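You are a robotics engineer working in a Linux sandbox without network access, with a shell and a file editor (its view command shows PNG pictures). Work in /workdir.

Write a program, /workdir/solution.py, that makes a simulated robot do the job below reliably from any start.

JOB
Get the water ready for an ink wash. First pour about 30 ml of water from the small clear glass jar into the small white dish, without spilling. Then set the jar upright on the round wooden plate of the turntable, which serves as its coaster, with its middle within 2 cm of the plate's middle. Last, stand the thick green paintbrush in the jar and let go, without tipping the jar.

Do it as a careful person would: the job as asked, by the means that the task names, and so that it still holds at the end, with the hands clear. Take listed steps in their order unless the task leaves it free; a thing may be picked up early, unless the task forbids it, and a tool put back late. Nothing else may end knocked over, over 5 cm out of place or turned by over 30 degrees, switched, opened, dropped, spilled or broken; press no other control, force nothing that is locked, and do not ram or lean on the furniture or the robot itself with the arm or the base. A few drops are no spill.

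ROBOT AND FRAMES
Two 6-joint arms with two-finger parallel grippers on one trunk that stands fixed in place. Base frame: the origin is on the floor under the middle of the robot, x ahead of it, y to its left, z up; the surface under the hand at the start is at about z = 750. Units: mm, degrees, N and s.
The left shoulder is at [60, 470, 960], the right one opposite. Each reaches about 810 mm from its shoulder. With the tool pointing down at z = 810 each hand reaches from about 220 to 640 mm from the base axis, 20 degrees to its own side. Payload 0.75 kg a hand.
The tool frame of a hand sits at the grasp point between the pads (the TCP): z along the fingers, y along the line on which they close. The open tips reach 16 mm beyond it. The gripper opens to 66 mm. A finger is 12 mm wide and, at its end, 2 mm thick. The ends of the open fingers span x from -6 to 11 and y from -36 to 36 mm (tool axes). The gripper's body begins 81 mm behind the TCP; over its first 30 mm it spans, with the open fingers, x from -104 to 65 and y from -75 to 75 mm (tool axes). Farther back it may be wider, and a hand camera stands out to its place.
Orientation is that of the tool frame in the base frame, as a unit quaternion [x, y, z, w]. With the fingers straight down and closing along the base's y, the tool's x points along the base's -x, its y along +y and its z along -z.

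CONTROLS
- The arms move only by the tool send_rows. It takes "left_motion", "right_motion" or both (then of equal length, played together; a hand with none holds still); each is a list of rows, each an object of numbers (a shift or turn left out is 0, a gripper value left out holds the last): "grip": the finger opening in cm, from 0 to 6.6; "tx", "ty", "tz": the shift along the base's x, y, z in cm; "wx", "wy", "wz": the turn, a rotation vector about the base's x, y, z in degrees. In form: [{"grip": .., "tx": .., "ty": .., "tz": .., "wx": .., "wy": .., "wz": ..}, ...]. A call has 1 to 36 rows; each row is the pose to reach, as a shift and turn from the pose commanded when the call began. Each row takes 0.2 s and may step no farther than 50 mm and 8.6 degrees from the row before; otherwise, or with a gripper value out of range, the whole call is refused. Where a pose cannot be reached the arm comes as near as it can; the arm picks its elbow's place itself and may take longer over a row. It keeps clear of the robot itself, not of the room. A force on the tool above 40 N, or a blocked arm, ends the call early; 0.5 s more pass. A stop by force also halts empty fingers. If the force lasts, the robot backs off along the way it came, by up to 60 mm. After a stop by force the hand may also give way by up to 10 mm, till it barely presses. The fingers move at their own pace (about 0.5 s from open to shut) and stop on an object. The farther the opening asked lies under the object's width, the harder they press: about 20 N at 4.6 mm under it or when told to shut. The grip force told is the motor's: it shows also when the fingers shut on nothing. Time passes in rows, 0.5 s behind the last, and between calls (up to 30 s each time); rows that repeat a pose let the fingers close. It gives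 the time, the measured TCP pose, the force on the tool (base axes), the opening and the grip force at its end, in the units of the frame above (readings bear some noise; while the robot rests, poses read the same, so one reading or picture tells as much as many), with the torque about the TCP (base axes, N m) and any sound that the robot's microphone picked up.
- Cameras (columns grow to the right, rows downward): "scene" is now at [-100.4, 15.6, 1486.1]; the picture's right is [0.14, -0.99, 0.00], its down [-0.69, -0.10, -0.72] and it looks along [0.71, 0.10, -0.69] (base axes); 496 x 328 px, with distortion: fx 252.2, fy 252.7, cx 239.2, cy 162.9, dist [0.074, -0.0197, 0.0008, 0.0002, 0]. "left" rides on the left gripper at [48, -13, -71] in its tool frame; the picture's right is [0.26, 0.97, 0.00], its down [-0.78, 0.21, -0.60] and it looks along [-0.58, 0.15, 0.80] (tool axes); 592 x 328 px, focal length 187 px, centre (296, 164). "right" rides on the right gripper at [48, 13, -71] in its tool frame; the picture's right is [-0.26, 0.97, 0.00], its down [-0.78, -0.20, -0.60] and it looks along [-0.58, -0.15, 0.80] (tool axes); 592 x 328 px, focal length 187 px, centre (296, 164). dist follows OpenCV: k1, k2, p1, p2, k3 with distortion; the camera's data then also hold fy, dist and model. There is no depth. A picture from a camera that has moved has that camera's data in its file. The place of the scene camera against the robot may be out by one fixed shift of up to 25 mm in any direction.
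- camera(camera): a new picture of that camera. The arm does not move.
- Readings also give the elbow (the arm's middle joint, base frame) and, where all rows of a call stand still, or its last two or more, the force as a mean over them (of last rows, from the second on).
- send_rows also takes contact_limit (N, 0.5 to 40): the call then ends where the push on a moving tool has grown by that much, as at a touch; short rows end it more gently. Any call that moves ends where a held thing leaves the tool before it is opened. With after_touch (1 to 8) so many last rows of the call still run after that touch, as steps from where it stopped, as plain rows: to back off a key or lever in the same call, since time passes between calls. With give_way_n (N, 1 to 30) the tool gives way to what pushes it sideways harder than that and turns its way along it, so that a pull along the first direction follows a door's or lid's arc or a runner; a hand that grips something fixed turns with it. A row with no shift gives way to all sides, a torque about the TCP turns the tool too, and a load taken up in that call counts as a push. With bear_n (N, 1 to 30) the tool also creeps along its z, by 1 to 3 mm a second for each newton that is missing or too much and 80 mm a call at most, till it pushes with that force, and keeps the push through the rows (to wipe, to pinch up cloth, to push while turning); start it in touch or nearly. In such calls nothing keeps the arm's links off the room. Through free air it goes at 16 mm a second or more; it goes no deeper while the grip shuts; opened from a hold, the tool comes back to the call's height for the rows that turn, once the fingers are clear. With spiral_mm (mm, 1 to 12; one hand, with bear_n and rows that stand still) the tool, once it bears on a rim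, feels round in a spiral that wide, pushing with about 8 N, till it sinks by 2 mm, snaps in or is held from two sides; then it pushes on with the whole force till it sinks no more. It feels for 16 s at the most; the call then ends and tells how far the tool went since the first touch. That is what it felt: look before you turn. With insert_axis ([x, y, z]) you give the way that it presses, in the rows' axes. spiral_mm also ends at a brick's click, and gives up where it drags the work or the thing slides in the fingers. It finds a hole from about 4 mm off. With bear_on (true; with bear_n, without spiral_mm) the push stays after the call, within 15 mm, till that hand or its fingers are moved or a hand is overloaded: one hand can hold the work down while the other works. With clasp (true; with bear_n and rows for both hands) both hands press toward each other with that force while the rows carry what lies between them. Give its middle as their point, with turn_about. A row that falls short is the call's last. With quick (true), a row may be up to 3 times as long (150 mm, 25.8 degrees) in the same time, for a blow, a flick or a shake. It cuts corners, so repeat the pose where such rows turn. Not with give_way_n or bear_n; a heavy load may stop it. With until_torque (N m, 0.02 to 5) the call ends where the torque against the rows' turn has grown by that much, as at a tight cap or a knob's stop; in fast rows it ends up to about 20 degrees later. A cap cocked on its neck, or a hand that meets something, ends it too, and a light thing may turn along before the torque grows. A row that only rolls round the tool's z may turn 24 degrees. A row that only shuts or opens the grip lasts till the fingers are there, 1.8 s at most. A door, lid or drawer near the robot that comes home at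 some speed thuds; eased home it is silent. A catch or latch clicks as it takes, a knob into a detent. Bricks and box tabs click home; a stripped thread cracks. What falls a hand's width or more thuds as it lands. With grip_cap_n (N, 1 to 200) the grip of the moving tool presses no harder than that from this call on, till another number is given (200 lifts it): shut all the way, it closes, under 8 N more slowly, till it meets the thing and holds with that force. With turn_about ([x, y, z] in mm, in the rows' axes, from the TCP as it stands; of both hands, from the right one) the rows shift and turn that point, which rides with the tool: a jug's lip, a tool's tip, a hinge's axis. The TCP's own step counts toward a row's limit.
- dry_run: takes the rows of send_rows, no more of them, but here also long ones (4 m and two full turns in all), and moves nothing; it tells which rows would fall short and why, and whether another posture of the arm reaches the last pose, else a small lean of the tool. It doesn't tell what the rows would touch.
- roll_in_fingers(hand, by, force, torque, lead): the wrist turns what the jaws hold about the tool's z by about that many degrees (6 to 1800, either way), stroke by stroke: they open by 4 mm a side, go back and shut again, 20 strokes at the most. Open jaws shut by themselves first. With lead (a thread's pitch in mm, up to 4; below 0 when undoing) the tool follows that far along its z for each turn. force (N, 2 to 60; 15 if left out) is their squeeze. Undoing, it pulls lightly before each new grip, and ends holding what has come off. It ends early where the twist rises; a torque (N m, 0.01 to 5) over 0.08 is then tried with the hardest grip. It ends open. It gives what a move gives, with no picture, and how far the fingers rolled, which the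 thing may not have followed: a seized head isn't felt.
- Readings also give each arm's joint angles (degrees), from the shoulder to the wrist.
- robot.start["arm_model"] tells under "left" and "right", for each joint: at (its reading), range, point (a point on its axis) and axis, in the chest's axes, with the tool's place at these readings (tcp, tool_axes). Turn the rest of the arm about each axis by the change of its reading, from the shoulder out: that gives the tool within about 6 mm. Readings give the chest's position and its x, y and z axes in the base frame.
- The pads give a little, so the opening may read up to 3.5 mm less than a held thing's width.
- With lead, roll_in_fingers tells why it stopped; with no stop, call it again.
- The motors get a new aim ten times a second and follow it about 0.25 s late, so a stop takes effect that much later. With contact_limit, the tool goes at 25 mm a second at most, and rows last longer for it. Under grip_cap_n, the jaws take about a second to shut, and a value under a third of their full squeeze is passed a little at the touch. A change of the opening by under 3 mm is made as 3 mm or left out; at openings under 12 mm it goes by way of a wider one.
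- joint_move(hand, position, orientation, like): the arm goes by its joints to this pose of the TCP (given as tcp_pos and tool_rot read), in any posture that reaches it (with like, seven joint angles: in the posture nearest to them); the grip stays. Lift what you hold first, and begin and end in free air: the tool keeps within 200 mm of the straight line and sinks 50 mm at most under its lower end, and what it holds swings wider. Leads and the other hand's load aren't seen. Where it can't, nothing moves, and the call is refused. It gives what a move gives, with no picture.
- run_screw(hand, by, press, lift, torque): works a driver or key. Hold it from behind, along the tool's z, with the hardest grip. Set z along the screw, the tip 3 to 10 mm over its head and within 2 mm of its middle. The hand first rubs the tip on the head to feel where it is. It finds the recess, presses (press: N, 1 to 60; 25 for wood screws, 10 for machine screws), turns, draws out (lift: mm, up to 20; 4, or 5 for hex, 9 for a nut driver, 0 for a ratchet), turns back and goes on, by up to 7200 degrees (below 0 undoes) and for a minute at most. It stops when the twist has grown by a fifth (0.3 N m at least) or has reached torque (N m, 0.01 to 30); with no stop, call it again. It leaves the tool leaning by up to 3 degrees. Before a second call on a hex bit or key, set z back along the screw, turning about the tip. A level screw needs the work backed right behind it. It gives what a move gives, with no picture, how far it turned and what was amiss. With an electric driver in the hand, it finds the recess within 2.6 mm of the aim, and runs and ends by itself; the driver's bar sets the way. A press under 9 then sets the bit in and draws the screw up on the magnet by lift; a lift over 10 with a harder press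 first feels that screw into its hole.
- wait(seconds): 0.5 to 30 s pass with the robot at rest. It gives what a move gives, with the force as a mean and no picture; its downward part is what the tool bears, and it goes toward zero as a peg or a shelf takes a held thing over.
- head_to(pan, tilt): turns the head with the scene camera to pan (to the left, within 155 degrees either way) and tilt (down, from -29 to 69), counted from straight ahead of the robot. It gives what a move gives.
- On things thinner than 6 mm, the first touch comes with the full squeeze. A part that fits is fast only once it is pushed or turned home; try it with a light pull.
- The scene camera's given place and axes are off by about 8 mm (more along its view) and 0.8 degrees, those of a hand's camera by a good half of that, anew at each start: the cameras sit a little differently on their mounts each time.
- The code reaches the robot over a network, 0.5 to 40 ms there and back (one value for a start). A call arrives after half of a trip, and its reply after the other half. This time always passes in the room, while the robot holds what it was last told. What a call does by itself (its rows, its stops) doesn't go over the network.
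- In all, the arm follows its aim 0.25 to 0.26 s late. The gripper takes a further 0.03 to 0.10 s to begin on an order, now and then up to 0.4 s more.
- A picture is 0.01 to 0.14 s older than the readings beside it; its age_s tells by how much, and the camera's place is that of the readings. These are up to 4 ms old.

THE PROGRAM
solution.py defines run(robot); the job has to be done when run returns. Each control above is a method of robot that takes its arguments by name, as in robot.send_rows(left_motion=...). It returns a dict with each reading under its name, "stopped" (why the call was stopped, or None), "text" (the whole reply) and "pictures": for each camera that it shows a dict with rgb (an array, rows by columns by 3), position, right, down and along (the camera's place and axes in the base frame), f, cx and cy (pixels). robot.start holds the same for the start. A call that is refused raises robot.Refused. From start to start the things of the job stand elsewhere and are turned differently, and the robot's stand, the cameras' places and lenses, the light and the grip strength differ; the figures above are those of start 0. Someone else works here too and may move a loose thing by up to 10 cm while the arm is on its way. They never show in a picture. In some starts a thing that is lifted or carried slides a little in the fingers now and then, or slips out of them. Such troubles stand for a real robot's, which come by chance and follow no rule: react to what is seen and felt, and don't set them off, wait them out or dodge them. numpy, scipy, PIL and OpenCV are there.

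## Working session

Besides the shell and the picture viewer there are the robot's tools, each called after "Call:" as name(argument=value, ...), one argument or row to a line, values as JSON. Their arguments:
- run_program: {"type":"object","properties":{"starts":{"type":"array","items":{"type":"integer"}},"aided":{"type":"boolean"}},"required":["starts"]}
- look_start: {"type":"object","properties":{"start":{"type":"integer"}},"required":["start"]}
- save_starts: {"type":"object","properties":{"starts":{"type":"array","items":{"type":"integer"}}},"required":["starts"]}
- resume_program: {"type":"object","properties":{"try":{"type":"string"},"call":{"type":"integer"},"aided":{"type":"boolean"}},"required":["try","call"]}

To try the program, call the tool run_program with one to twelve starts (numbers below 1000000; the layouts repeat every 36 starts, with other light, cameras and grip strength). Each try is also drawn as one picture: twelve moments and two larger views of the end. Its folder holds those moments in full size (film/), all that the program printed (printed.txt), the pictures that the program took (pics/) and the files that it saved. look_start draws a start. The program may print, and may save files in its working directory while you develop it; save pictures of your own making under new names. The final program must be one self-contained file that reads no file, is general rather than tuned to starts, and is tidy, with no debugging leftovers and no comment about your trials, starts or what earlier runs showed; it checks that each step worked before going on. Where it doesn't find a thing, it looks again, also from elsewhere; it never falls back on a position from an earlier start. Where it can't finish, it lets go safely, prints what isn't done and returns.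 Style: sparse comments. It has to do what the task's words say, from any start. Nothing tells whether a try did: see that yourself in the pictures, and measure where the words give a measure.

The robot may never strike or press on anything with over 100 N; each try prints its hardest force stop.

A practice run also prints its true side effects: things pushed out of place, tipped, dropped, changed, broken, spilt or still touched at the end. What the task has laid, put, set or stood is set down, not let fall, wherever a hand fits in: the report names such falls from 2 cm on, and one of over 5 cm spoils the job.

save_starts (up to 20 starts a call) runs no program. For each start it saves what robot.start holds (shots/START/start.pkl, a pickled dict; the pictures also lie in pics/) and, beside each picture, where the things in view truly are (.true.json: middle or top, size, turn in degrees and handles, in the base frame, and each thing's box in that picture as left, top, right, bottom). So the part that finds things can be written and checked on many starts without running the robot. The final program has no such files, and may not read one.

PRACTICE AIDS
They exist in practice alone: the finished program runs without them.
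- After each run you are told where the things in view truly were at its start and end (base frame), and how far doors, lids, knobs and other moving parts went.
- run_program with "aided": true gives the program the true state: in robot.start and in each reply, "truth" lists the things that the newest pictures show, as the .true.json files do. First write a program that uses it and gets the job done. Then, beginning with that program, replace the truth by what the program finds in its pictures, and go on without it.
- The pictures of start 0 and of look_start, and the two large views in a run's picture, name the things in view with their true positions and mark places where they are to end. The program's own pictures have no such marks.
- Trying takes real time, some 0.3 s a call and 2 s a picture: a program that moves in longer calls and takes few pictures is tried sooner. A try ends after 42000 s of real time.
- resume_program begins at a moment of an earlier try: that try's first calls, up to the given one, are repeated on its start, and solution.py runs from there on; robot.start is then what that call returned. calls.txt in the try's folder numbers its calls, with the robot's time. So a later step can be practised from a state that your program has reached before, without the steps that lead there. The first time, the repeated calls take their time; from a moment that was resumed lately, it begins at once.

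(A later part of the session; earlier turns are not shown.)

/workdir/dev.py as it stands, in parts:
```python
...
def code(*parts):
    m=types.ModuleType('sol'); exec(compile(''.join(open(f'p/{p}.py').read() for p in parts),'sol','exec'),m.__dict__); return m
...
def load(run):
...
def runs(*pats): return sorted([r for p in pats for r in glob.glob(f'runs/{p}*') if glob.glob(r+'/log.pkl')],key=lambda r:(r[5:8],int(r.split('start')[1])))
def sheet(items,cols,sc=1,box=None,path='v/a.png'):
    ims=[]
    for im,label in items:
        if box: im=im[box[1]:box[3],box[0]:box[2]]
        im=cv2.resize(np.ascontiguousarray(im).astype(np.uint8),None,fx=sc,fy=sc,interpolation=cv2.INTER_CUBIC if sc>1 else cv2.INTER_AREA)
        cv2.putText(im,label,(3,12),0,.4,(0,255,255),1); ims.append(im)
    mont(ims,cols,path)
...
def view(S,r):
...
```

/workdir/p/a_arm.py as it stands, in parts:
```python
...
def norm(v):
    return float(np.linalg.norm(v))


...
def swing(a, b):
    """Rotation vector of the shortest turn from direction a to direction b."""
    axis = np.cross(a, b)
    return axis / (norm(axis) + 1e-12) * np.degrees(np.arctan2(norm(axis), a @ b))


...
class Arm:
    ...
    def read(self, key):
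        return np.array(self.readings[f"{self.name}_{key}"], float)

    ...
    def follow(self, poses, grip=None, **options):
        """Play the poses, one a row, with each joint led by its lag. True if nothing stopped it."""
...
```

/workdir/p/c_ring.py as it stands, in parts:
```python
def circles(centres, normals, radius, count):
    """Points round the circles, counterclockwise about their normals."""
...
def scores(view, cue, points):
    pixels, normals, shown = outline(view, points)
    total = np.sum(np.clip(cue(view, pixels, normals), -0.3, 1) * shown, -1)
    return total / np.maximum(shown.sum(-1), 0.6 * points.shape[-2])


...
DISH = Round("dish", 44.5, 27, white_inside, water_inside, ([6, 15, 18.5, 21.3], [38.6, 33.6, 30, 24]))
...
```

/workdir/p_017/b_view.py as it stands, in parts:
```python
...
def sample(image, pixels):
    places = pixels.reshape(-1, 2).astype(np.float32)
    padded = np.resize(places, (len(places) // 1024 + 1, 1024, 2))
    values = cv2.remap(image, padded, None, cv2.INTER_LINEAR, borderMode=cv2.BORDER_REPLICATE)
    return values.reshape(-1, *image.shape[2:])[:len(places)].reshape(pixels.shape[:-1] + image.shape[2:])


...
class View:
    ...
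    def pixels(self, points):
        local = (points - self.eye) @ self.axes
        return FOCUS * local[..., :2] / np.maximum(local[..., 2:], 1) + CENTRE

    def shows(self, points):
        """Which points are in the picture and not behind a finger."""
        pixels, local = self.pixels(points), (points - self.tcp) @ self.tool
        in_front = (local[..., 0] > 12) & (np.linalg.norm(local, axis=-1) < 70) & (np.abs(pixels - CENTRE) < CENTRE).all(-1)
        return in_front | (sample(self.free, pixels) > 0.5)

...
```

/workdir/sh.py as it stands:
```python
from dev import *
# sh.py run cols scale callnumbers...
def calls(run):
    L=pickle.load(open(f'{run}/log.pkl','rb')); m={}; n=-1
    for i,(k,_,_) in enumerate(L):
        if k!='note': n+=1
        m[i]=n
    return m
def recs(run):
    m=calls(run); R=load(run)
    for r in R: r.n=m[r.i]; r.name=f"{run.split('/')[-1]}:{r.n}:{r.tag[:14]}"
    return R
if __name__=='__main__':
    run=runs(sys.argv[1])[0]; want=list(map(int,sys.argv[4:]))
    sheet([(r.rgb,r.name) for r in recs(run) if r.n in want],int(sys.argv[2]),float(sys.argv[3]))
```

```bash
cd /workdir; J=/tmp/bash_jobs.1000/232cd66924ac; cat $J/rc $J/stdout $J/stderr 2>&1 | head -60; ps aux | grep t34 | head; ls -la v/*.pkl
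```

```text
0
real	19m6.278s
user	18m7.724s
sys	0m42.649s
real	23m28.517s
user	22m51.213s
sys	1m25.213s
jar false
   020_start53:249:search<gauge_d 1.0 0.45 218 [478. 272. 805.]
   018_start38:64:search<gauge_d 1.0 0.53 294 [499. 291. 798.]
   018_start39:69:search<gauge_d 0.99 0.26 257 [493. 262. 801.]
   019_start41:99:search<gauge_d 0.99 0.55 311 [518. 332. 803.]
   019_start42:54:search<gauge_d 0.99 0.35 201 [360. 239. 798.]
   019_start50:51:search<gauge_d 0.99 0.56 256 [331. 342. 798.]
   019_start47:54:search<gauge_d 0.98 0.5 290 [389. 328. 797.]
   019_start51:86:search<gauge_d 0.98 0.62 363 [530. 309. 802.]
   019_start43:54:search<gauge_d 0.97 0.53 266 [564. 262. 802.]
   020_start70:53:search<gauge_d 0.96 0.55 331 [495. 260. 800.]
true [(np.float64(0.16), 0), (np.float64(0.35), 0), (np.float64(0.36), 0), (np.float64(0.36), 0), (np.float64(0.38), 0), (np.float64(0.45), np.float64(0.92)), (np.float64(0.47), np.float64(0.5)), (np.float64(0.47), np.float64(0.73)), (np.float64(0.47), np.float64(0.45)), (np.float64(0.47), np.float64(0.5)), (np.float64(0.52), np.float64(0.52)), (np.float64(0.52), np.float64(0.48)), (np.float64(0.56), np.float64(0.3)), (np.float64(0.56), np.float64(0.85)), (np.float64(0.57), np.float64(0.54)), (np.float64(0.57), np.float64(0.93)), (np.float64(0.58), np.float64(0.78)), (np.float64(0.59), np.float64(0.31)), (np.float64(0.59), np.float64(0.23)), (np.float64(0.6), np.float64(0.78)), (np.float64(0.6), np.float64(0.75)), (np.float64(0.61), np.float64(0.77)), (np.float64(0.62), np.float64(0.78)), (np.float64(0.63), np.float64(0.75)), (np.float64(0.63), np.float64(0.81)), (np.float64(0.63), np.float64(0.73)), (np.float64(0.63), np.float64(0.84)), (np.float64(0.64), np.float64(0.58)), (np.float64(0.64), np.float64(0.36)), (np.float64(0.65), np.float64(0.55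)), (np.float64(0.65), np.float64(0.9)), (np.float64(0.65), np.float64(1.0)), (np.float64(0.65), np.float64(0.68)), (np.float64(0.66), np.float64(0.65)), (np.float64(0.66), np.float64(0.68)), (np.float64(0.66), np.float64(0.84)), (np.float64(0.66), np.float64(0.72)), (np.float64(0.66), np.float64(0.59)), (np.float64(0.66), np.float64(0.59)), (np.float64(0.67), np.float64(0.75)), (np.float64(0.68), np.float64(0.49)), (np.float64(0.69), np.float64(0.43)), (np.float64(0.7), np.float64(0.72)), (np.float64(0.7), np.float64(0.82)), (np.float64(0.7), np.float64(0.66)), (np.float64(0.7), np.float64(0.77)), (np.float64(0.71), np.float64(0.61)), (np.float64(0.71), np.float64(0.45)), (np.float64(0.71), np.float64(0.75)), (np.float64(0.72), np.float64(0.82)), (np.float64(0.72), np.float64(0.73)), (np.float64(0.73), np.float64(0.89)), (np.float64(0.73), np.float64(0.79)), (np.float64(0.73), np.float64(0.9)), (np.float64(0.74), np.float64(0.69)), (np.float64(0.74), np.float64(0.7)), (np.float64(0.74), np.float64(0.59)), (np.float64(0.74), np.float64(0.82)), (np.float64(0.74), np.float64(0.73)), (np.float64(0.74), np.float64(0.75))]
dish false
   019_start46:11:search<gauge_d 0.92 0 283 [521. -12. 739.]
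   020_start63:63:search<place_j 0.9 0 49 [457.  67. 812.]
   020_start53:263:approach_jar<p 0.88 0 54 [463. 215. 798.]
   020_start70:69:approach_jar<p 0.82 0 62 [488. 187. 801.]
   020_start70:104:approach_jar<p 0.81 0 54 [487. 196. 800.]
   020_start70:102:approach_jar<p 0.8 0 93 [467. 162. 809.]
   020_start53:265:approach_jar<p 0.79 0 46 [465. 223. 797.]
   020_start70:106:approach_jar<p 0.79 0 59 [484. 191. 800.]
   020_start55:124:watch_mouth<ha 0.76 0 491 [543. -95. 745.]
   020_start55:131:watch_mouth<ha 0.76 0 491 [542. -95. 746.]
plate false
   020_start54:55:search<gauge_d 0.78 0 50 [502.  -4. 813.]
   020_start70:7:search<pour 0.78 0 47 [ 435. -195.  781.]
   018_start36:9:search<gauge_d 0.76 0 52 [426. -23. 805.]
   019_start42:54:search<gauge_d 0.75 0 61 [ 526. -124.  760.]
   018_start36:13:search<pour 0.74 0 46 [426. -35. 793.]
   019_start44:15:search<pour 0.73 0 47 [454. -56. 814.]
   019_start44:17:approach_jar<p 0.71 0 46 [454. -56. 815.]
   019_start48:9:search<gauge_d 0.66 0 584 [747. 384. 785.]
   020_start69:73:approach_jar<p 0.66 0 395 [354. 240. 779.]
   019_start48:61:search<gauge_d 0.65 0 553 [701. 376. 808.]
agent     6153  0.0  0.0   4320  2636 ?        S    12:08   0:00 grep t34
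-rw-r--r-- 1 agent agent 411269 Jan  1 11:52 v/f1.pkl
-rw-r--r-- 1 agent agent 492120 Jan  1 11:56 v/f2.pkl
```

```bash
cd /workdir && cat > t35.py <<'E'
from sh import *
S=code('a_arm','b_view','c_ring')
O=pickle.load(open('v/f1.pkl','rb'))+pickle.load(open('v/f2.pkl','rb'))
want=[]
for k,kind,n in(('jar',S.JAR,4),('dish',S.DISH,8)):
    F={}
    for o in O:
        if o[0]==k and o[5]>(100 if k=='dish' else 45) and o[3]>F.get(o[1],(0,)*4)[3] and (k=='dish' or 'gauge' not in o[2]): F[o[1]]=o
    F=sorted(F.values(),key=lambda o:-o[3])
    print(k,[(o[1],round(float(o[3]),2)) for o in F[:14]])
    want+=[(kind,o) for o in F[:n]]
items=[]
for kind,o in want:
    run='runs/'+o[1].split(':')[0]; r=[r for r in recs(run) if r.name==o[1]][0]; v=view(S,r); im=r.rgb.copy()
    for p in v.pixels(S.circles(o[6],S.UP,kind.radius,12)): cv2.circle(im,tuple(np.int32(p)),1,(255,0,0),-1)
    items.append((im,f'{kind.name} {o[1][4:]} {o[3]:.2f}'))
sheet(items,3,0.9)
E
rm -f v/a.png; python3 t35.py
```

```text
jar [('018_start39:3:search<pour', 0.88), ('018_start39:11:search<pour', 0.86), ('020_start75:144:jar_offset<wor', 0.83), ('019_start40:7:search<pour', 0.82), ('020_start63:11:search<pour', 0.8), ('020_start63:3:search<pour', 0.8), ('020_start75:64:search<place_j', 0.77), ('019_start41:7:search<pour', 0.77), ('020_start69:3:search<pour', 0.76), ('020_start63:61:search<place_j', 0.76), ('018_start36:62:approach_jar<p', 0.75), ('019_start40:5:search<pour', 0.75), ('020_start75:68:search<place_j', 0.74), ('020_start63:90:jar_offset<pla', 0.73)]
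dish [('019_start46:11:search<gauge_d', 0.92), ('020_start70:106:approach_jar<p', 0.79), ('020_start55:124:watch_mouth<ha', 0.76), ('020_start55:131:watch_mouth<ha', 0.76), ('020_start55:136:watch_mouth<ha', 0.76), ('019_start47:54:search<gauge_d', 0.73), ('020_start69:155:watch_mouth<br', 0.71), ('020_start70:149:watch_mouth<br', 0.66), ('019_start50:53:search<gauge_d', 0.64), ('020_start69:120:watch_mouth<ha', 0.64), ('020_start69:151:watch_mouth<br', 0.64), ('020_start69:116:watch_mouth<ha', 0.63), ('020_start52:119:watch_mouth<ha', 0.61), ('020_start52:58:search<gauge_d', 0.6)]
```

View /workdir/v/a.png

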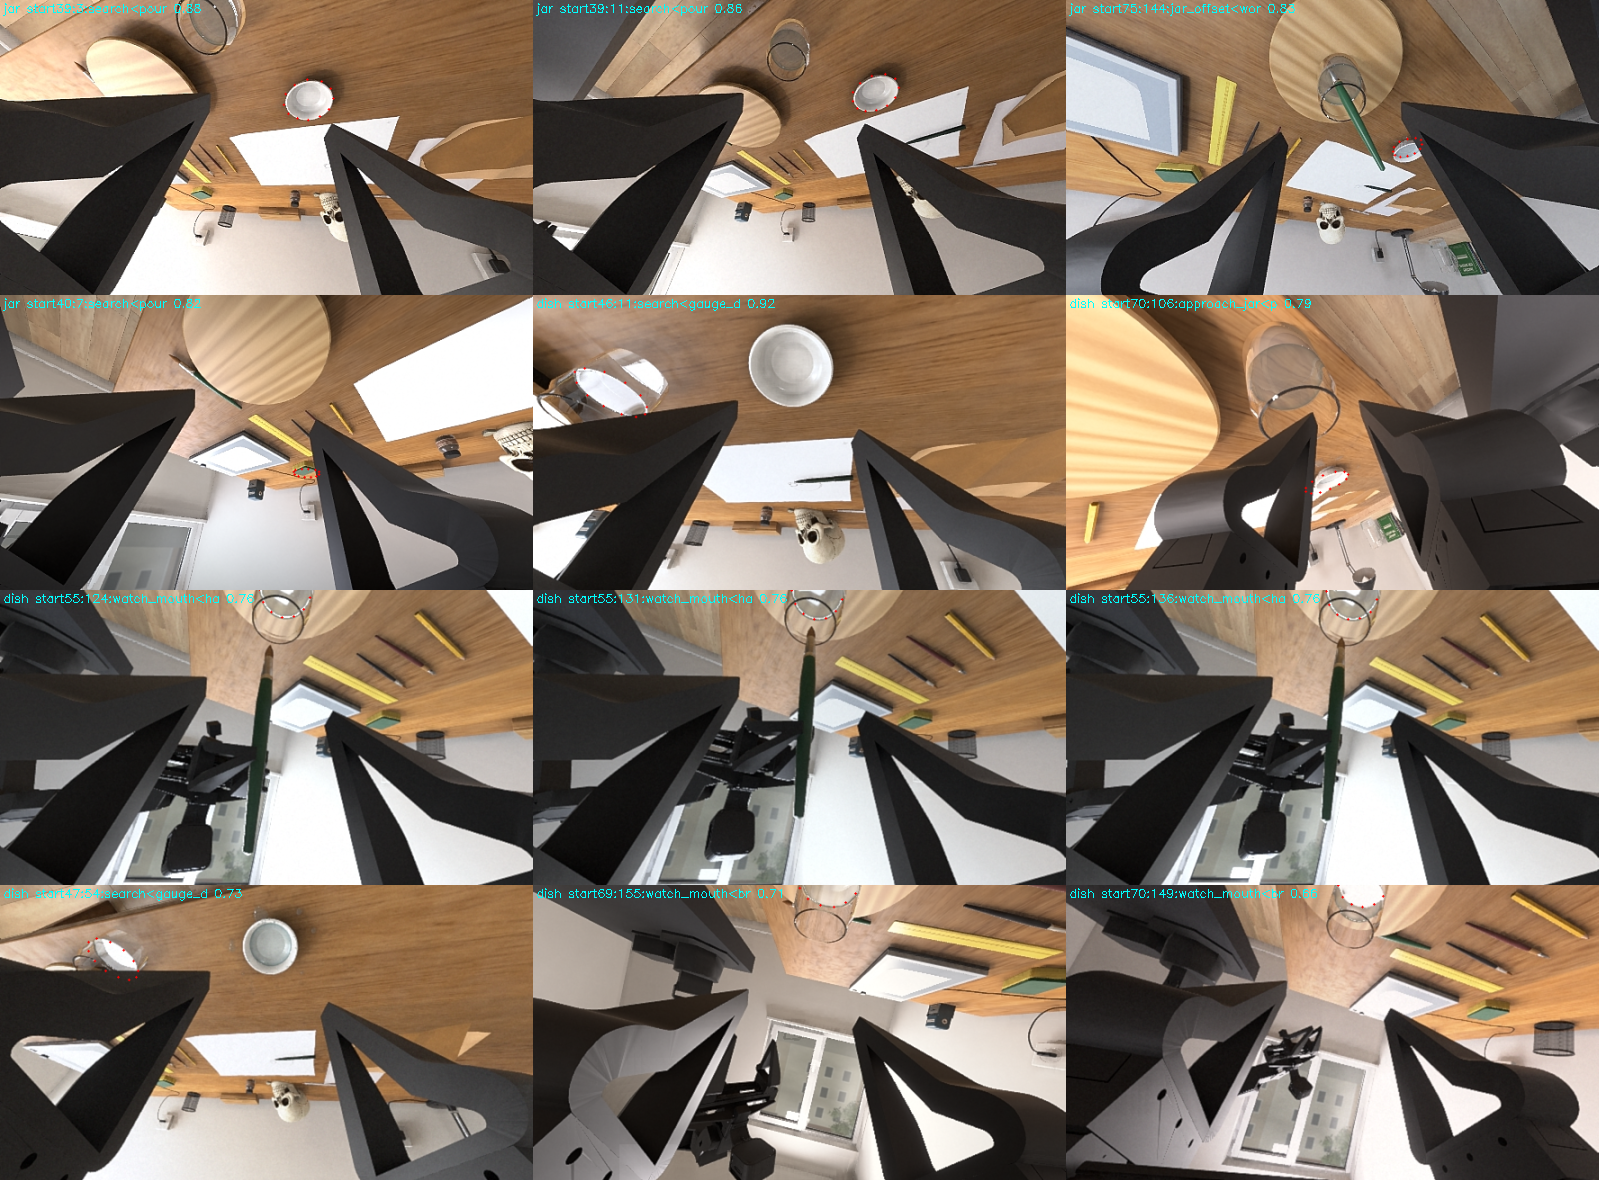

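```bash
cd /workdir && cat > t36.py <<'E'
from sh import *
import collections
S=code('a_arm','b_view','c_ring')
O=pickle.load(open('v/f1.pkl','rb'))+pickle.load(open('v/f2.pkl','rb'))
by=collections.defaultdict(list)
for o in O:
    if o[3]>0.45: by[o[1]].append(o)
rows=[]
for run in runs('018','019','020'):
    for r in recs(run):
        if r.name not in by: continue
        v=view(S,r); done=set()
        for o in sorted(by[r.name],key=lambda o:-o[3]):
            kind={'jar':S.JAR,'dish':S.DISH,'plate':S.PLATE}[o[0]]
            key=(o[0],tuple(np.round(v.pixels(o[6])/12)))
            if key in done: continue
            done.add(key)
            t=r.T[{'jar':'water jar','dish':'mixing dish','plate':'turntable plate'}[o[0]]]
            c=np.array(t.get('centre') or t['top'],float); c[2]={'jar':c[2]+43,'dish':777,'plate':794}[o[0]]
            ang=S.norm(S.swing(o[6]-v.eye,c-v.eye))
            ring=S.circles(o[6],S.UP,0.85*kind.radius,48); sh=v.shows(ring); px=v.pixels(ring)
            tint=S.sample(v.tint,px)[sh]
            out=S.circles(o[6],S.UP,1.6*kind.radius,48); to=S.sample(v.tint,v.pixels(out))[v.shows(out)]
            rows.append(dict(k=o[0],name=o[1],seen=o[3],wet=o[4],err=o[5],ang=ang,c=o[6],white=np.mean(tint>-0.25) if len(tint) else 0,t20=np.percentile(tint,20) if len(tint) else 0,
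               to=np.median(to) if len(to) else 0,dist=S.norm(o[6]-v.eye),elev=np.degrees(np.arcsin((v.eye-o[6])[2]/S.norm(o[6]-v.eye))),shown=v.shows(S.circles(o[6],S.UP,kind.radius,48)).mean()))
pickle.dump(rows,open('v/f3.pkl','wb'))
E
python3 t36.py; cat > t37.py <<'E'
import pickle,numpy as np
R=pickle.load(open('/workdir/v/f3.pkl','rb'))
f=lambda r:'%s seen %.2f wet %.2f err %.0f ang %.0f white %.2f t20 %.2f to %.2f dist %.0f elev %.0f shown %.2f'%tuple(r[k] for k in 'name seen wet err ang white t20 to dist elev shown'.split())
J=[r for r in R if r['k']=='jar']
T=[r for r in J if r['err']<40 and r['seen']>0.6]; F=[r for r in J if r['err']>60 and r['ang']>12]
print('true jar, whitest'); [print(' ',f(r)) for r in sorted(T,key=lambda r:-r['white'])[:8]]
print('false jar not white'); [print(' ',f(r)) for r in sorted([r for r in F if r['white']<0.9],key=lambda r:-r['seen'])[:14]]
D=[r for r in R if r['k']=='dish']
print('true dish, least white'); [print(' ',f(r)) for r in sorted([r for r in D if r['err']<30 and r['seen']>0.7],key=lambda r:r['white'])[:4]]
print('false dish'); [print(' ',f(r)) for r in sorted([r for r in D if r['ang']>12],key=lambda r:-r['seen'])[:6]]
P=[r for r in R if r['k']=='plate']
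print('false plate'); [print(' ',f(r)) for r in sorted([r for r in P if r['ang']>12],key=lambda r:-r['seen'])[:8]]
E
python3 t37.py
```

```text
true jar, whitest
  018_start38:101:jar_offset<pla seen 0.60 wet 0.32 err 13 ang 6 white 1.00 t20 -0.11 to -0.31 dist 289 elev 60 shown 1.00
  018_start38:103:approach_jar<p seen 0.62 wet 0.41 err 7 ang 9 white 1.00 t20 -0.10 to -0.30 dist 204 elev 56 shown 1.00
  019_start41:3:search<pour seen 0.73 wet 0.90 err 5 ang 3 white 1.00 t20 -0.00 to -0.00 dist 439 elev 35 shown 1.00
  019_start41:9:search<gauge_d seen 0.80 wet 0.97 err 23 ang 3 white 1.00 t20 -0.00 to 0.02 dist 383 elev 33 shown 0.65
  019_start44:9:search<gauge_d seen 0.75 wet 0.80 err 4 ang 1 white 1.00 t20 -0.10 to -0.02 dist 355 elev 40 shown 0.44
  019_start49:3:search<pour seen 0.80 wet 0.89 err 16 ang 2 white 1.00 t20 -0.09 to -0.14 dist 403 elev 35 shown 1.00
  019_start49:11:search<gauge_d seen 0.66 wet 0.84 err 4 ang 1 white 1.00 t20 0.00 to -0.15 dist 437 elev 33 shown 1.00
  019_start51:3:search<pour seen 0.64 wet 0.37 err 21 ang 2 white 1.00 t20 -0.18 to -0.43 dist 298 elev 47 shown 0.77
false jar not white
  019_start40:7:search<pour seen 0.82 wet 0.57 err 421 ang 78 white 0.48 t20 -0.56 to -0.65 dist 418 elev 20 shown 0.65
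  020_start63:11:search<pour seen 0.80 wet 0.30 err 86 ang 14 white 0.85 t20 -0.20 to -0.62 dist 348 elev 53 shown 1.00
  020_start63:3:search<pour seen 0.80 wet 0.33 err 112 ang 20 white 0.81 t20 -0.25 to -0.56 dist 325 elev 49 shown 0.94
  019_start41:7:search<pour seen 0.77 wet 0.48 err 246 ang 41 white 0.28 t20 -0.73 to -0.67 dist 373 elev 21 shown 0.65
  020_start69:3:search<pour seen 0.76 wet 0.56 err 327 ang 39 white 0.00 t20 -0.72 to -0.61 dist 498 elev 26 shown 0.65
  020_start63:61:search<place_j seen 0.76 wet 0.33 err 142 ang 23 white 0.85 t20 -0.20 to -0.46 dist 362 elev 42 shown 0.77
  018_start36:62:approach_jar<p seen 0.75 wet 0.24 err 206 ang 46 white 0.70 t20 -0.34 to -0.65 dist 287 elev 35 shown 0.77
  020_start63:90:jar_offset<pla seen 0.73 wet 0.43 err 120 ang 18 white 0.81 t20 -0.23 to -0.68 dist 340 elev 45 shown 0.54
  020_start63:15:approach_jar<p seen 0.72 wet 0.38 err 83 ang 17 white 0.51 t20 -0.30 to -0.64 dist 245 elev 39 shown 0.73
  018_start38:15:search<pour seen 0.72 wet 0.43 err 308 ang 57 white 0.77 t20 -0.27 to -0.60 dist 372 elev 20 shown 0.58
  020_start63:133:jar_offset<wor seen 0.69 wet 0.31 err 122 ang 18 white 0.85 t20 -0.22 to -0.50 dist 341 elev 44 shown 0.54
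  020_start63:133:jar_offset<wor seen 0.69 wet 0.42 err 116 ang 18 white 0.81 t20 -0.23 to -0.53 dist 331 elev 44 shown 0.52
  018_start39:7:search<gauge_d seen 0.69 wet 0.61 err 534 ang 86 white 0.00 t20 -0.69 to -0.58 dist 480 elev 24 shown 0.58
  020_start69:155:watch_mouth<br seen 0.69 wet 0.42 err 389 ang 51 white 0.17 t20 -0.83 to -0.70 dist 494 elev 21 shown 0.62
true dish, least white
  018_start36:3:search<pour seen 0.92 wet 0.00 err 21 ang 3 white 1.00 t20 -0.11 to -0.68 dist 380 elev 48 shown 1.00
  018_start36:5:search<pour seen 1.00 wet 0.00 err 13 ang 2 white 1.00 t20 -0.11 to -0.70 dist 329 elev 58 shown 1.00
  018_start36:9:search<gauge_d seen 1.00 wet 0.00 err 20 ang 3 white 1.00 t20 -0.12 to -0.68 dist 304 elev 65 shown 1.00
  018_start36:11:search<gauge_d seen 1.00 wet 0.00 err 15 ang 3 white 1.00 t20 -0.12 to -0.67 dist 211 elev 60 shown 1.00
false dish
  019_start46:11:search<gauge_d seen 0.92 wet 0.00 err 283 ang 42 white 1.00 t20 0.01 to -0.36 dist 402 elev 32 shown 0.73
  020_start55:124:watch_mouth<ha seen 0.76 wet 0.00 err 491 ang 78 white 1.00 t20 -0.15 to -0.29 dist 383 elev 55 shown 0.50
  020_start55:131:watch_mouth<ha seen 0.76 wet 0.00 err 491 ang 78 white 1.00 t20 -0.14 to -0.31 dist 383 elev 55 shown 0.52
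  020_start55:136:watch_mouth<ha seen 0.76 wet 0.00 err 491 ang 78 white 1.00 t20 -0.14 to -0.28 dist 383 elev 55 shown 0.54
  019_start47:54:search<gauge_d seen 0.73 wet 0.00 err 322 ang 39 white 0.79 t20 -0.22 to -0.28 dist 499 elev 39 shown 0.60
  020_start69:155:watch_mouth<br seen 0.71 wet 0.00 err 440 ang 90 white 1.00 t20 -0.16 to -0.31 dist 330 elev 41 shown 0.46
false plate
  019_start48:9:search<gauge_d seen 0.66 wet 0.00 err 584 ang 67 white 0.55 t20 -0.51 to -0.14 dist 527 elev 21 shown 0.65
  020_start69:73:approach_jar<p seen 0.66 wet 0.00 err 395 ang 79 white 0.60 t20 -0.60 to -0.48 dist 370 elev 22 shown 0.58
  019_start48:61:search<gauge_d seen 0.65 wet 0.00 err 553 ang 68 white 0.45 t20 -0.49 to -0.17 dist 461 elev 19 shown 0.62
  020_start63:15:approach_jar<p seen 0.61 wet 0.00 err 175 ang 18 white 0.00 t20 -0.59 to -0.25 dist 509 elev 21 shown 0.58
  019_start48:61:search<gauge_d seen 0.60 wet 0.00 err 548 ang 67 white 0.45 t20 -0.47 to -0.16 dist 467 elev 19 shown 0.65
  018_start38:19:approach_jar<p seen 0.59 wet 0.00 err 183 ang 21 white 0.19 t20 -0.46 to -0.16 dist 422 elev 20 shown 0.54
  019_start51:17:approach_jar<p seen 0.58 wet 0.00 err 159 ang 24 white 0.03 t20 -0.49 to -0.32 dist 386 elev 21 shown 0.58
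  018_start37:60:approach_jar<p seen 0.57 wet 0.00 err 75 ang 13 white 0.09 t20 -0.47 to -0.39 dist 335 elev 28 shown 0.60
```

```bash
cd /workdir && python3 - <<'E'
s=open('t36.py').read()
s=s.replace("rows.append(dict(","rows.append(dict(dl=S.scores(v,S.white_inside,S.circles(o[6],S.UP,30*np.arange(0.85,1.4,0.03),48)).max(),")
open('t36.py','w').write(s)
E
python3 t36.py; cat > t37.py <<'E'
import pickle,numpy as np
R=pickle.load(open('/workdir/v/f3.pkl','rb'))
f=lambda r:'%s seen %.2f wet %.2f err %.0f ang %.0f white %.2f dl %.2f dist %.0f elev %.0f shown %.2f'%tuple(r[k] for k in 'name seen wet err ang white dl dist elev shown'.split())
J=[r for r in R if r['k']=='jar']
T=[r for r in J if r['err']<40 and r['seen']>0.5]; F=[r for r in J if r['err']>60 and r['ang']>12]
print('true jar, dishlike',len(T)); [print(' ',f(r)) for r in sorted(T,key=lambda r:-r['dl'])[:10]]
print('false jar left'); [print(' ',f(r)) for r in sorted([r for r in F if r['dl']<0.45 and r['elev']>28],key=lambda r:-r['seen'])[:14]]
print('true jar, low'); [print(' ',f(r)) for r in sorted([r for r in T if not r['name'].endswith('gauge_d')],key=lambda r:r['elev'])[:8]]
print('on the ray'); [print(' ',f(r)) for r in sorted([r for r in J if r['err']>40 and r['ang']<12],key=lambda r:-r['seen'])[:8]]
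E
python3 t37.py
```

```text
true jar, dishlike 556
  019_start46:52:search<gauge_d seen 0.59 wet 0.31 err 22 ang 7 white 1.00 dl 1.00 dist 401 elev 38 shown 0.60
  020_start55:124:watch_mouth<ha seen 0.66 wet 0.26 err 29 ang 9 white 1.00 dl 0.69 dist 251 elev 55 shown 0.52
  020_start55:131:watch_mouth<ha seen 0.59 wet 0.28 err 31 ang 9 white 1.00 dl 0.68 dist 249 elev 55 shown 0.54
  020_start63:3:search<pour seen 0.57 wet 0.37 err 38 ang 6 white 0.92 dl 0.61 dist 279 elev 58 shown 1.00
  020_start69:120:watch_mouth<ha seen 0.68 wet 0.00 err 16 ang 12 white 0.96 dl 0.58 dist 241 elev 40 shown 0.52
  020_start55:136:watch_mouth<ha seen 0.66 wet 0.24 err 27 ang 9 white 1.00 dl 0.54 dist 254 elev 54 shown 0.56
  020_start69:155:watch_mouth<br seen 0.63 wet 0.00 err 16 ang 11 white 0.96 dl 0.52 dist 245 elev 41 shown 0.48
  020_start69:9:search<gauge_d seen 0.62 wet 0.59 err 30 ang 6 white 0.88 dl 0.51 dist 279 elev 55 shown 1.00
  019_start46:13:search<pour seen 0.86 wet 0.70 err 15 ang 3 white 0.81 dl 0.51 dist 264 elev 66 shown 1.00
  019_start49:50:search<gauge_d seen 0.56 wet 0.85 err 14 ang 2 white 0.98 dl 0.50 dist 432 elev 32 shown 1.00
false jar left
  018_start38:64:search<gauge_d seen 1.00 wet 0.53 err 294 ang 54 white 1.00 dl 0.26 dist 277 elev 63 shown 1.00
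  020_start53:249:search<gauge_d seen 1.00 wet 0.45 err 218 ang 42 white 1.00 dl 0.39 dist 287 elev 61 shown 1.00
  018_start39:69:search<gauge_d seen 0.99 wet 0.26 err 257 ang 54 white 1.00 dl 0.28 dist 265 elev 65 shown 1.00
  019_start41:99:search<gauge_d seen 0.99 wet 0.55 err 311 ang 54 white 1.00 dl 0.36 dist 276 elev 64 shown 1.00
  019_start42:54:search<gauge_d seen 0.99 wet 0.35 err 201 ang 36 white 1.00 dl 0.39 dist 276 elev 65 shown 1.00
  019_start50:51:search<gauge_d seen 0.99 wet 0.56 err 256 ang 43 white 1.00 dl 0.35 dist 284 elev 64 shown 1.00
  019_start47:54:search<gauge_d seen 0.98 wet 0.50 err 290 ang 47 white 1.00 dl 0.35 dist 284 elev 65 shown 1.00
  019_start51:86:search<gauge_d seen 0.98 wet 0.62 err 363 ang 60 white 1.00 dl 0.33 dist 270 elev 63 shown 1.00
  019_start43:54:search<gauge_d seen 0.97 wet 0.53 err 266 ang 51 white 1.00 dl 0.32 dist 280 elev 63 shown 1.00
  020_start70:53:search<gauge_d seen 0.96 wet 0.55 err 331 ang 56 white 1.00 dl 0.37 dist 289 elev 64 shown 1.00
  020_start75:144:jar_offset<wor seen 0.83 wet 0.57 err 197 ang 24 white 1.00 dl 0.40 dist 388 elev 34 shown 0.60
  020_start63:11:search<pour seen 0.80 wet 0.30 err 86 ang 14 white 0.85 dl 0.36 dist 348 elev 53 shown 1.00
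  020_start63:61:search<place_j seen 0.76 wet 0.33 err 142 ang 23 white 0.85 dl 0.29 dist 362 elev 42 shown 0.77
  018_start36:62:approach_jar<p seen 0.75 wet 0.24 err 206 ang 46 white 0.70 dl 0.14 dist 287 elev 35 shown 0.77
true jar, low
  019_start40:19:approach_jar<p seen 0.52 wet 0.30 err 35 ang 30 white 0.00 dl 0.12 dist 84 elev 20 shown 0.48
  018_start39:17:approach_jar<p seen 0.53 wet 0.35 err 20 ang 27 white 0.00 dl 0.00 dist 122 elev 20 shown 0.62
  020_start63:19:approach_jar<p seen 0.55 wet 0.42 err 38 ang 24 white 0.00 dl 0.09 dist 107 elev 24 shown 0.67
  019_start51:19:approach_jar<p seen 0.63 wet 0.35 err 38 ang 25 white 0.32 dl 0.21 dist 105 elev 24 shown 0.67
  020_start69:19:approach_jar<p seen 0.50 wet 0.46 err 33 ang 25 white 0.00 dl 0.01 dist 120 elev 24 shown 0.56
  020_start53:219:approach_jar<p seen 0.52 wet 0.30 err 26 ang 19 white 0.00 dl 0.10 dist 109 elev 27 shown 0.52
  019_start47:3:search<pour seen 0.55 wet 0.27 err 32 ang 9 white 0.00 dl 0.00 dist 367 elev 28 shown 0.77
  020_start53:217:approach_jar<p seen 0.52 wet 0.24 err 25 ang 17 white 0.07 dl 0.20 dist 125 elev 31 shown 0.58
on the ray
  020_start52:56:search<gauge_d seen 0.71 wet 0.50 err 46 ang 2 white 0.53 dl 0.02 dist 427 elev 35 shown 0.67
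  019_start46:3:search<pour seen 0.66 wet 0.59 err 41 ang 3 white 0.12 dl 0.02 dist 410 elev 34 shown 0.52
  019_start49:97:search<gauge_d seen 0.63 wet 0.75 err 43 ang 3 white 0.74 dl 0.19 dist 329 elev 38 shown 0.48
  020_start52:9:search<gauge_d seen 0.63 wet 0.69 err 96 ang 7 white 0.00 dl 0.00 dist 518 elev 24 shown 0.56
  019_start42:54:search<gauge_d seen 0.62 wet 0.49 err 98 ang 12 white 0.00 dl 0.00 dist 247 elev 34 shown 0.60
  019_start47:54:search<gauge_d seen 0.57 wet 0.19 err 63 ang 7 white 1.00 dl 0.82 dist 357 elev 40 shown 0.65
  019_start49:50:search<gauge_d seen 0.56 wet 0.49 err 87 ang 12 white 0.00 dl 0.00 dist 461 elev 23 shown 0.56
  019_start48:13:search<pour seen 0.54 wet 0.57 err 135 ang 8 white 0.00 dl 0.00 dist 487 elev 32 shown 0.52
```

```bash
cd /workdir && python3 - <<'E'
s=open('t36.py').read()
a=s.index("dl=S.scores"); b=s.index(",k=o[0]")
s=s[:a]+"dl=dl(v,o)"+s[b:]
s=s.replace("rows=[]","""rows=[]
def dl(v,o):
    if o[0]!='jar' or o[3]<0.55: return 0
    spot=v.eye+(o[6]-v.eye)*(v.eye[2]-777)/(v.eye[2]-o[6][2])
    g=S.DISH.follow(v,spot,S.UP,np.concatenate([(k*(spot-v.eye)+np.mgrid[-16:17:2,-16:17:2,0:1].reshape(3,-1).T) for k in np.arange(-0.16,0.17,0.04)]))
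    return g.seen""")
open('t36.py','w').write(s)
E
time python3 t36.py; sed -i "s/r\['dl'\]<0.45/r['dl']<0.8/" t37.py; python3 t37.py | head -27
```

```text
true jar, dishlike 556
  019_start46:52:search<gauge_d seen 0.59 wet 0.31 err 22 ang 7 white 1.00 dl 0.78 dist 401 elev 38 shown 0.60
  020_start53:207:search<gauge_d seen 0.71 wet 0.61 err 10 ang 2 white 0.29 dl 0.78 dist 313 elev 46 shown 1.00
  020_start55:136:watch_mouth<ha seen 0.66 wet 0.24 err 27 ang 9 white 1.00 dl 0.76 dist 254 elev 54 shown 0.56
  020_start55:124:watch_mouth<ha seen 0.66 wet 0.26 err 29 ang 9 white 1.00 dl 0.75 dist 251 elev 55 shown 0.52
  020_start55:131:watch_mouth<ha seen 0.59 wet 0.28 err 31 ang 9 white 1.00 dl 0.75 dist 249 elev 55 shown 0.54
  020_start69:155:watch_mouth<br seen 0.63 wet 0.00 err 16 ang 11 white 0.96 dl 0.69 dist 245 elev 41 shown 0.48
  020_start69:120:watch_mouth<ha seen 0.68 wet 0.00 err 16 ang 12 white 0.96 dl 0.66 dist 241 elev 40 shown 0.52
  020_start53:23:search<gauge_d seen 0.66 wet 0.65 err 8 ang 2 white 0.27 dl 0.59 dist 313 elev 46 shown 1.00
  020_start53:3:search<pour seen 0.57 wet 0.93 err 10 ang 3 white 0.38 dl 0.58 dist 311 elev 46 shown 0.77
  020_start69:3:search<pour seen 0.62 wet 0.44 err 22 ang 4 white 0.67 dl 0.57 dist 279 elev 58 shown 0.83
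false jar left
  020_start75:64:search<place_j seen 0.77 wet 0.71 err 110 ang 23 white 1.00 dl 0.72 dist 311 elev 37 shown 1.00
  018_start36:62:approach_jar<p seen 0.75 wet 0.24 err 206 ang 46 white 0.70 dl 0.28 dist 287 elev 35 shown 0.77
  020_start75:66:search<place_j seen 0.73 wet 0.42 err 164 ang 28 white 0.94 dl 0.60 dist 309 elev 35 shown 1.00
  020_start75:70:search<place_j seen 0.71 wet 0.54 err 156 ang 25 white 1.00 dl 0.80 dist 372 elev 33 shown 0.52
  020_start75:64:search<place_j seen 0.71 wet 0.48 err 152 ang 22 white 0.92 dl 0.72 dist 373 elev 38 shown 1.00
  020_start70:5:search<pour seen 0.68 wet 0.70 err 342 ang 55 white 0.00 dl 0.06 dist 421 elev 30 shown 0.67
  018_start36:64:approach_jar<p seen 0.68 wet 0.30 err 196 ang 48 white 0.76 dl 0.21 dist 267 elev 31 shown 0.60
  020_start63:7:search<gauge_d seen 0.68 wet 0.70 err 376 ang 52 white 0.00 dl 0.01 dist 470 elev 32 shown 1.00
  019_start41:5:search<pour seen 0.67 wet 0.46 err 252 ang 26 white 0.00 dl 0.00 dist 496 elev 31 shown 1.00
  019_start45:51:search<gauge_d seen 0.66 wet 0.52 err 379 ang 51 white 0.00 dl 0.07 dist 491 elev 29 shown 0.67
  020_start69:5:search<pour seen 0.65 wet 0.62 err 394 ang 67 white 0.00 dl 0.00 dist 422 elev 34 shown 0.65
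  020_start69:5:search<pour seen 0.64 wet 0.52 err 470 ang 69 white 0.00 dl 0.00 dist 503 elev 31 shown 0.56
  018_start39:75:search<place_j seen 0.64 wet 0.70 err 99 ang 24 white 1.00 dl 0.76 dist 292 elev 38 shown 1.00
  019_start47:5:search<pour seen 0.64 wet 0.40 err 241 ang 21 white 0.00 dl 0.04 dist 478 elev 33 shown 1.00
true jar, low
real	0m47.096s
user	0m45.357s
sys	0m3.678s
```

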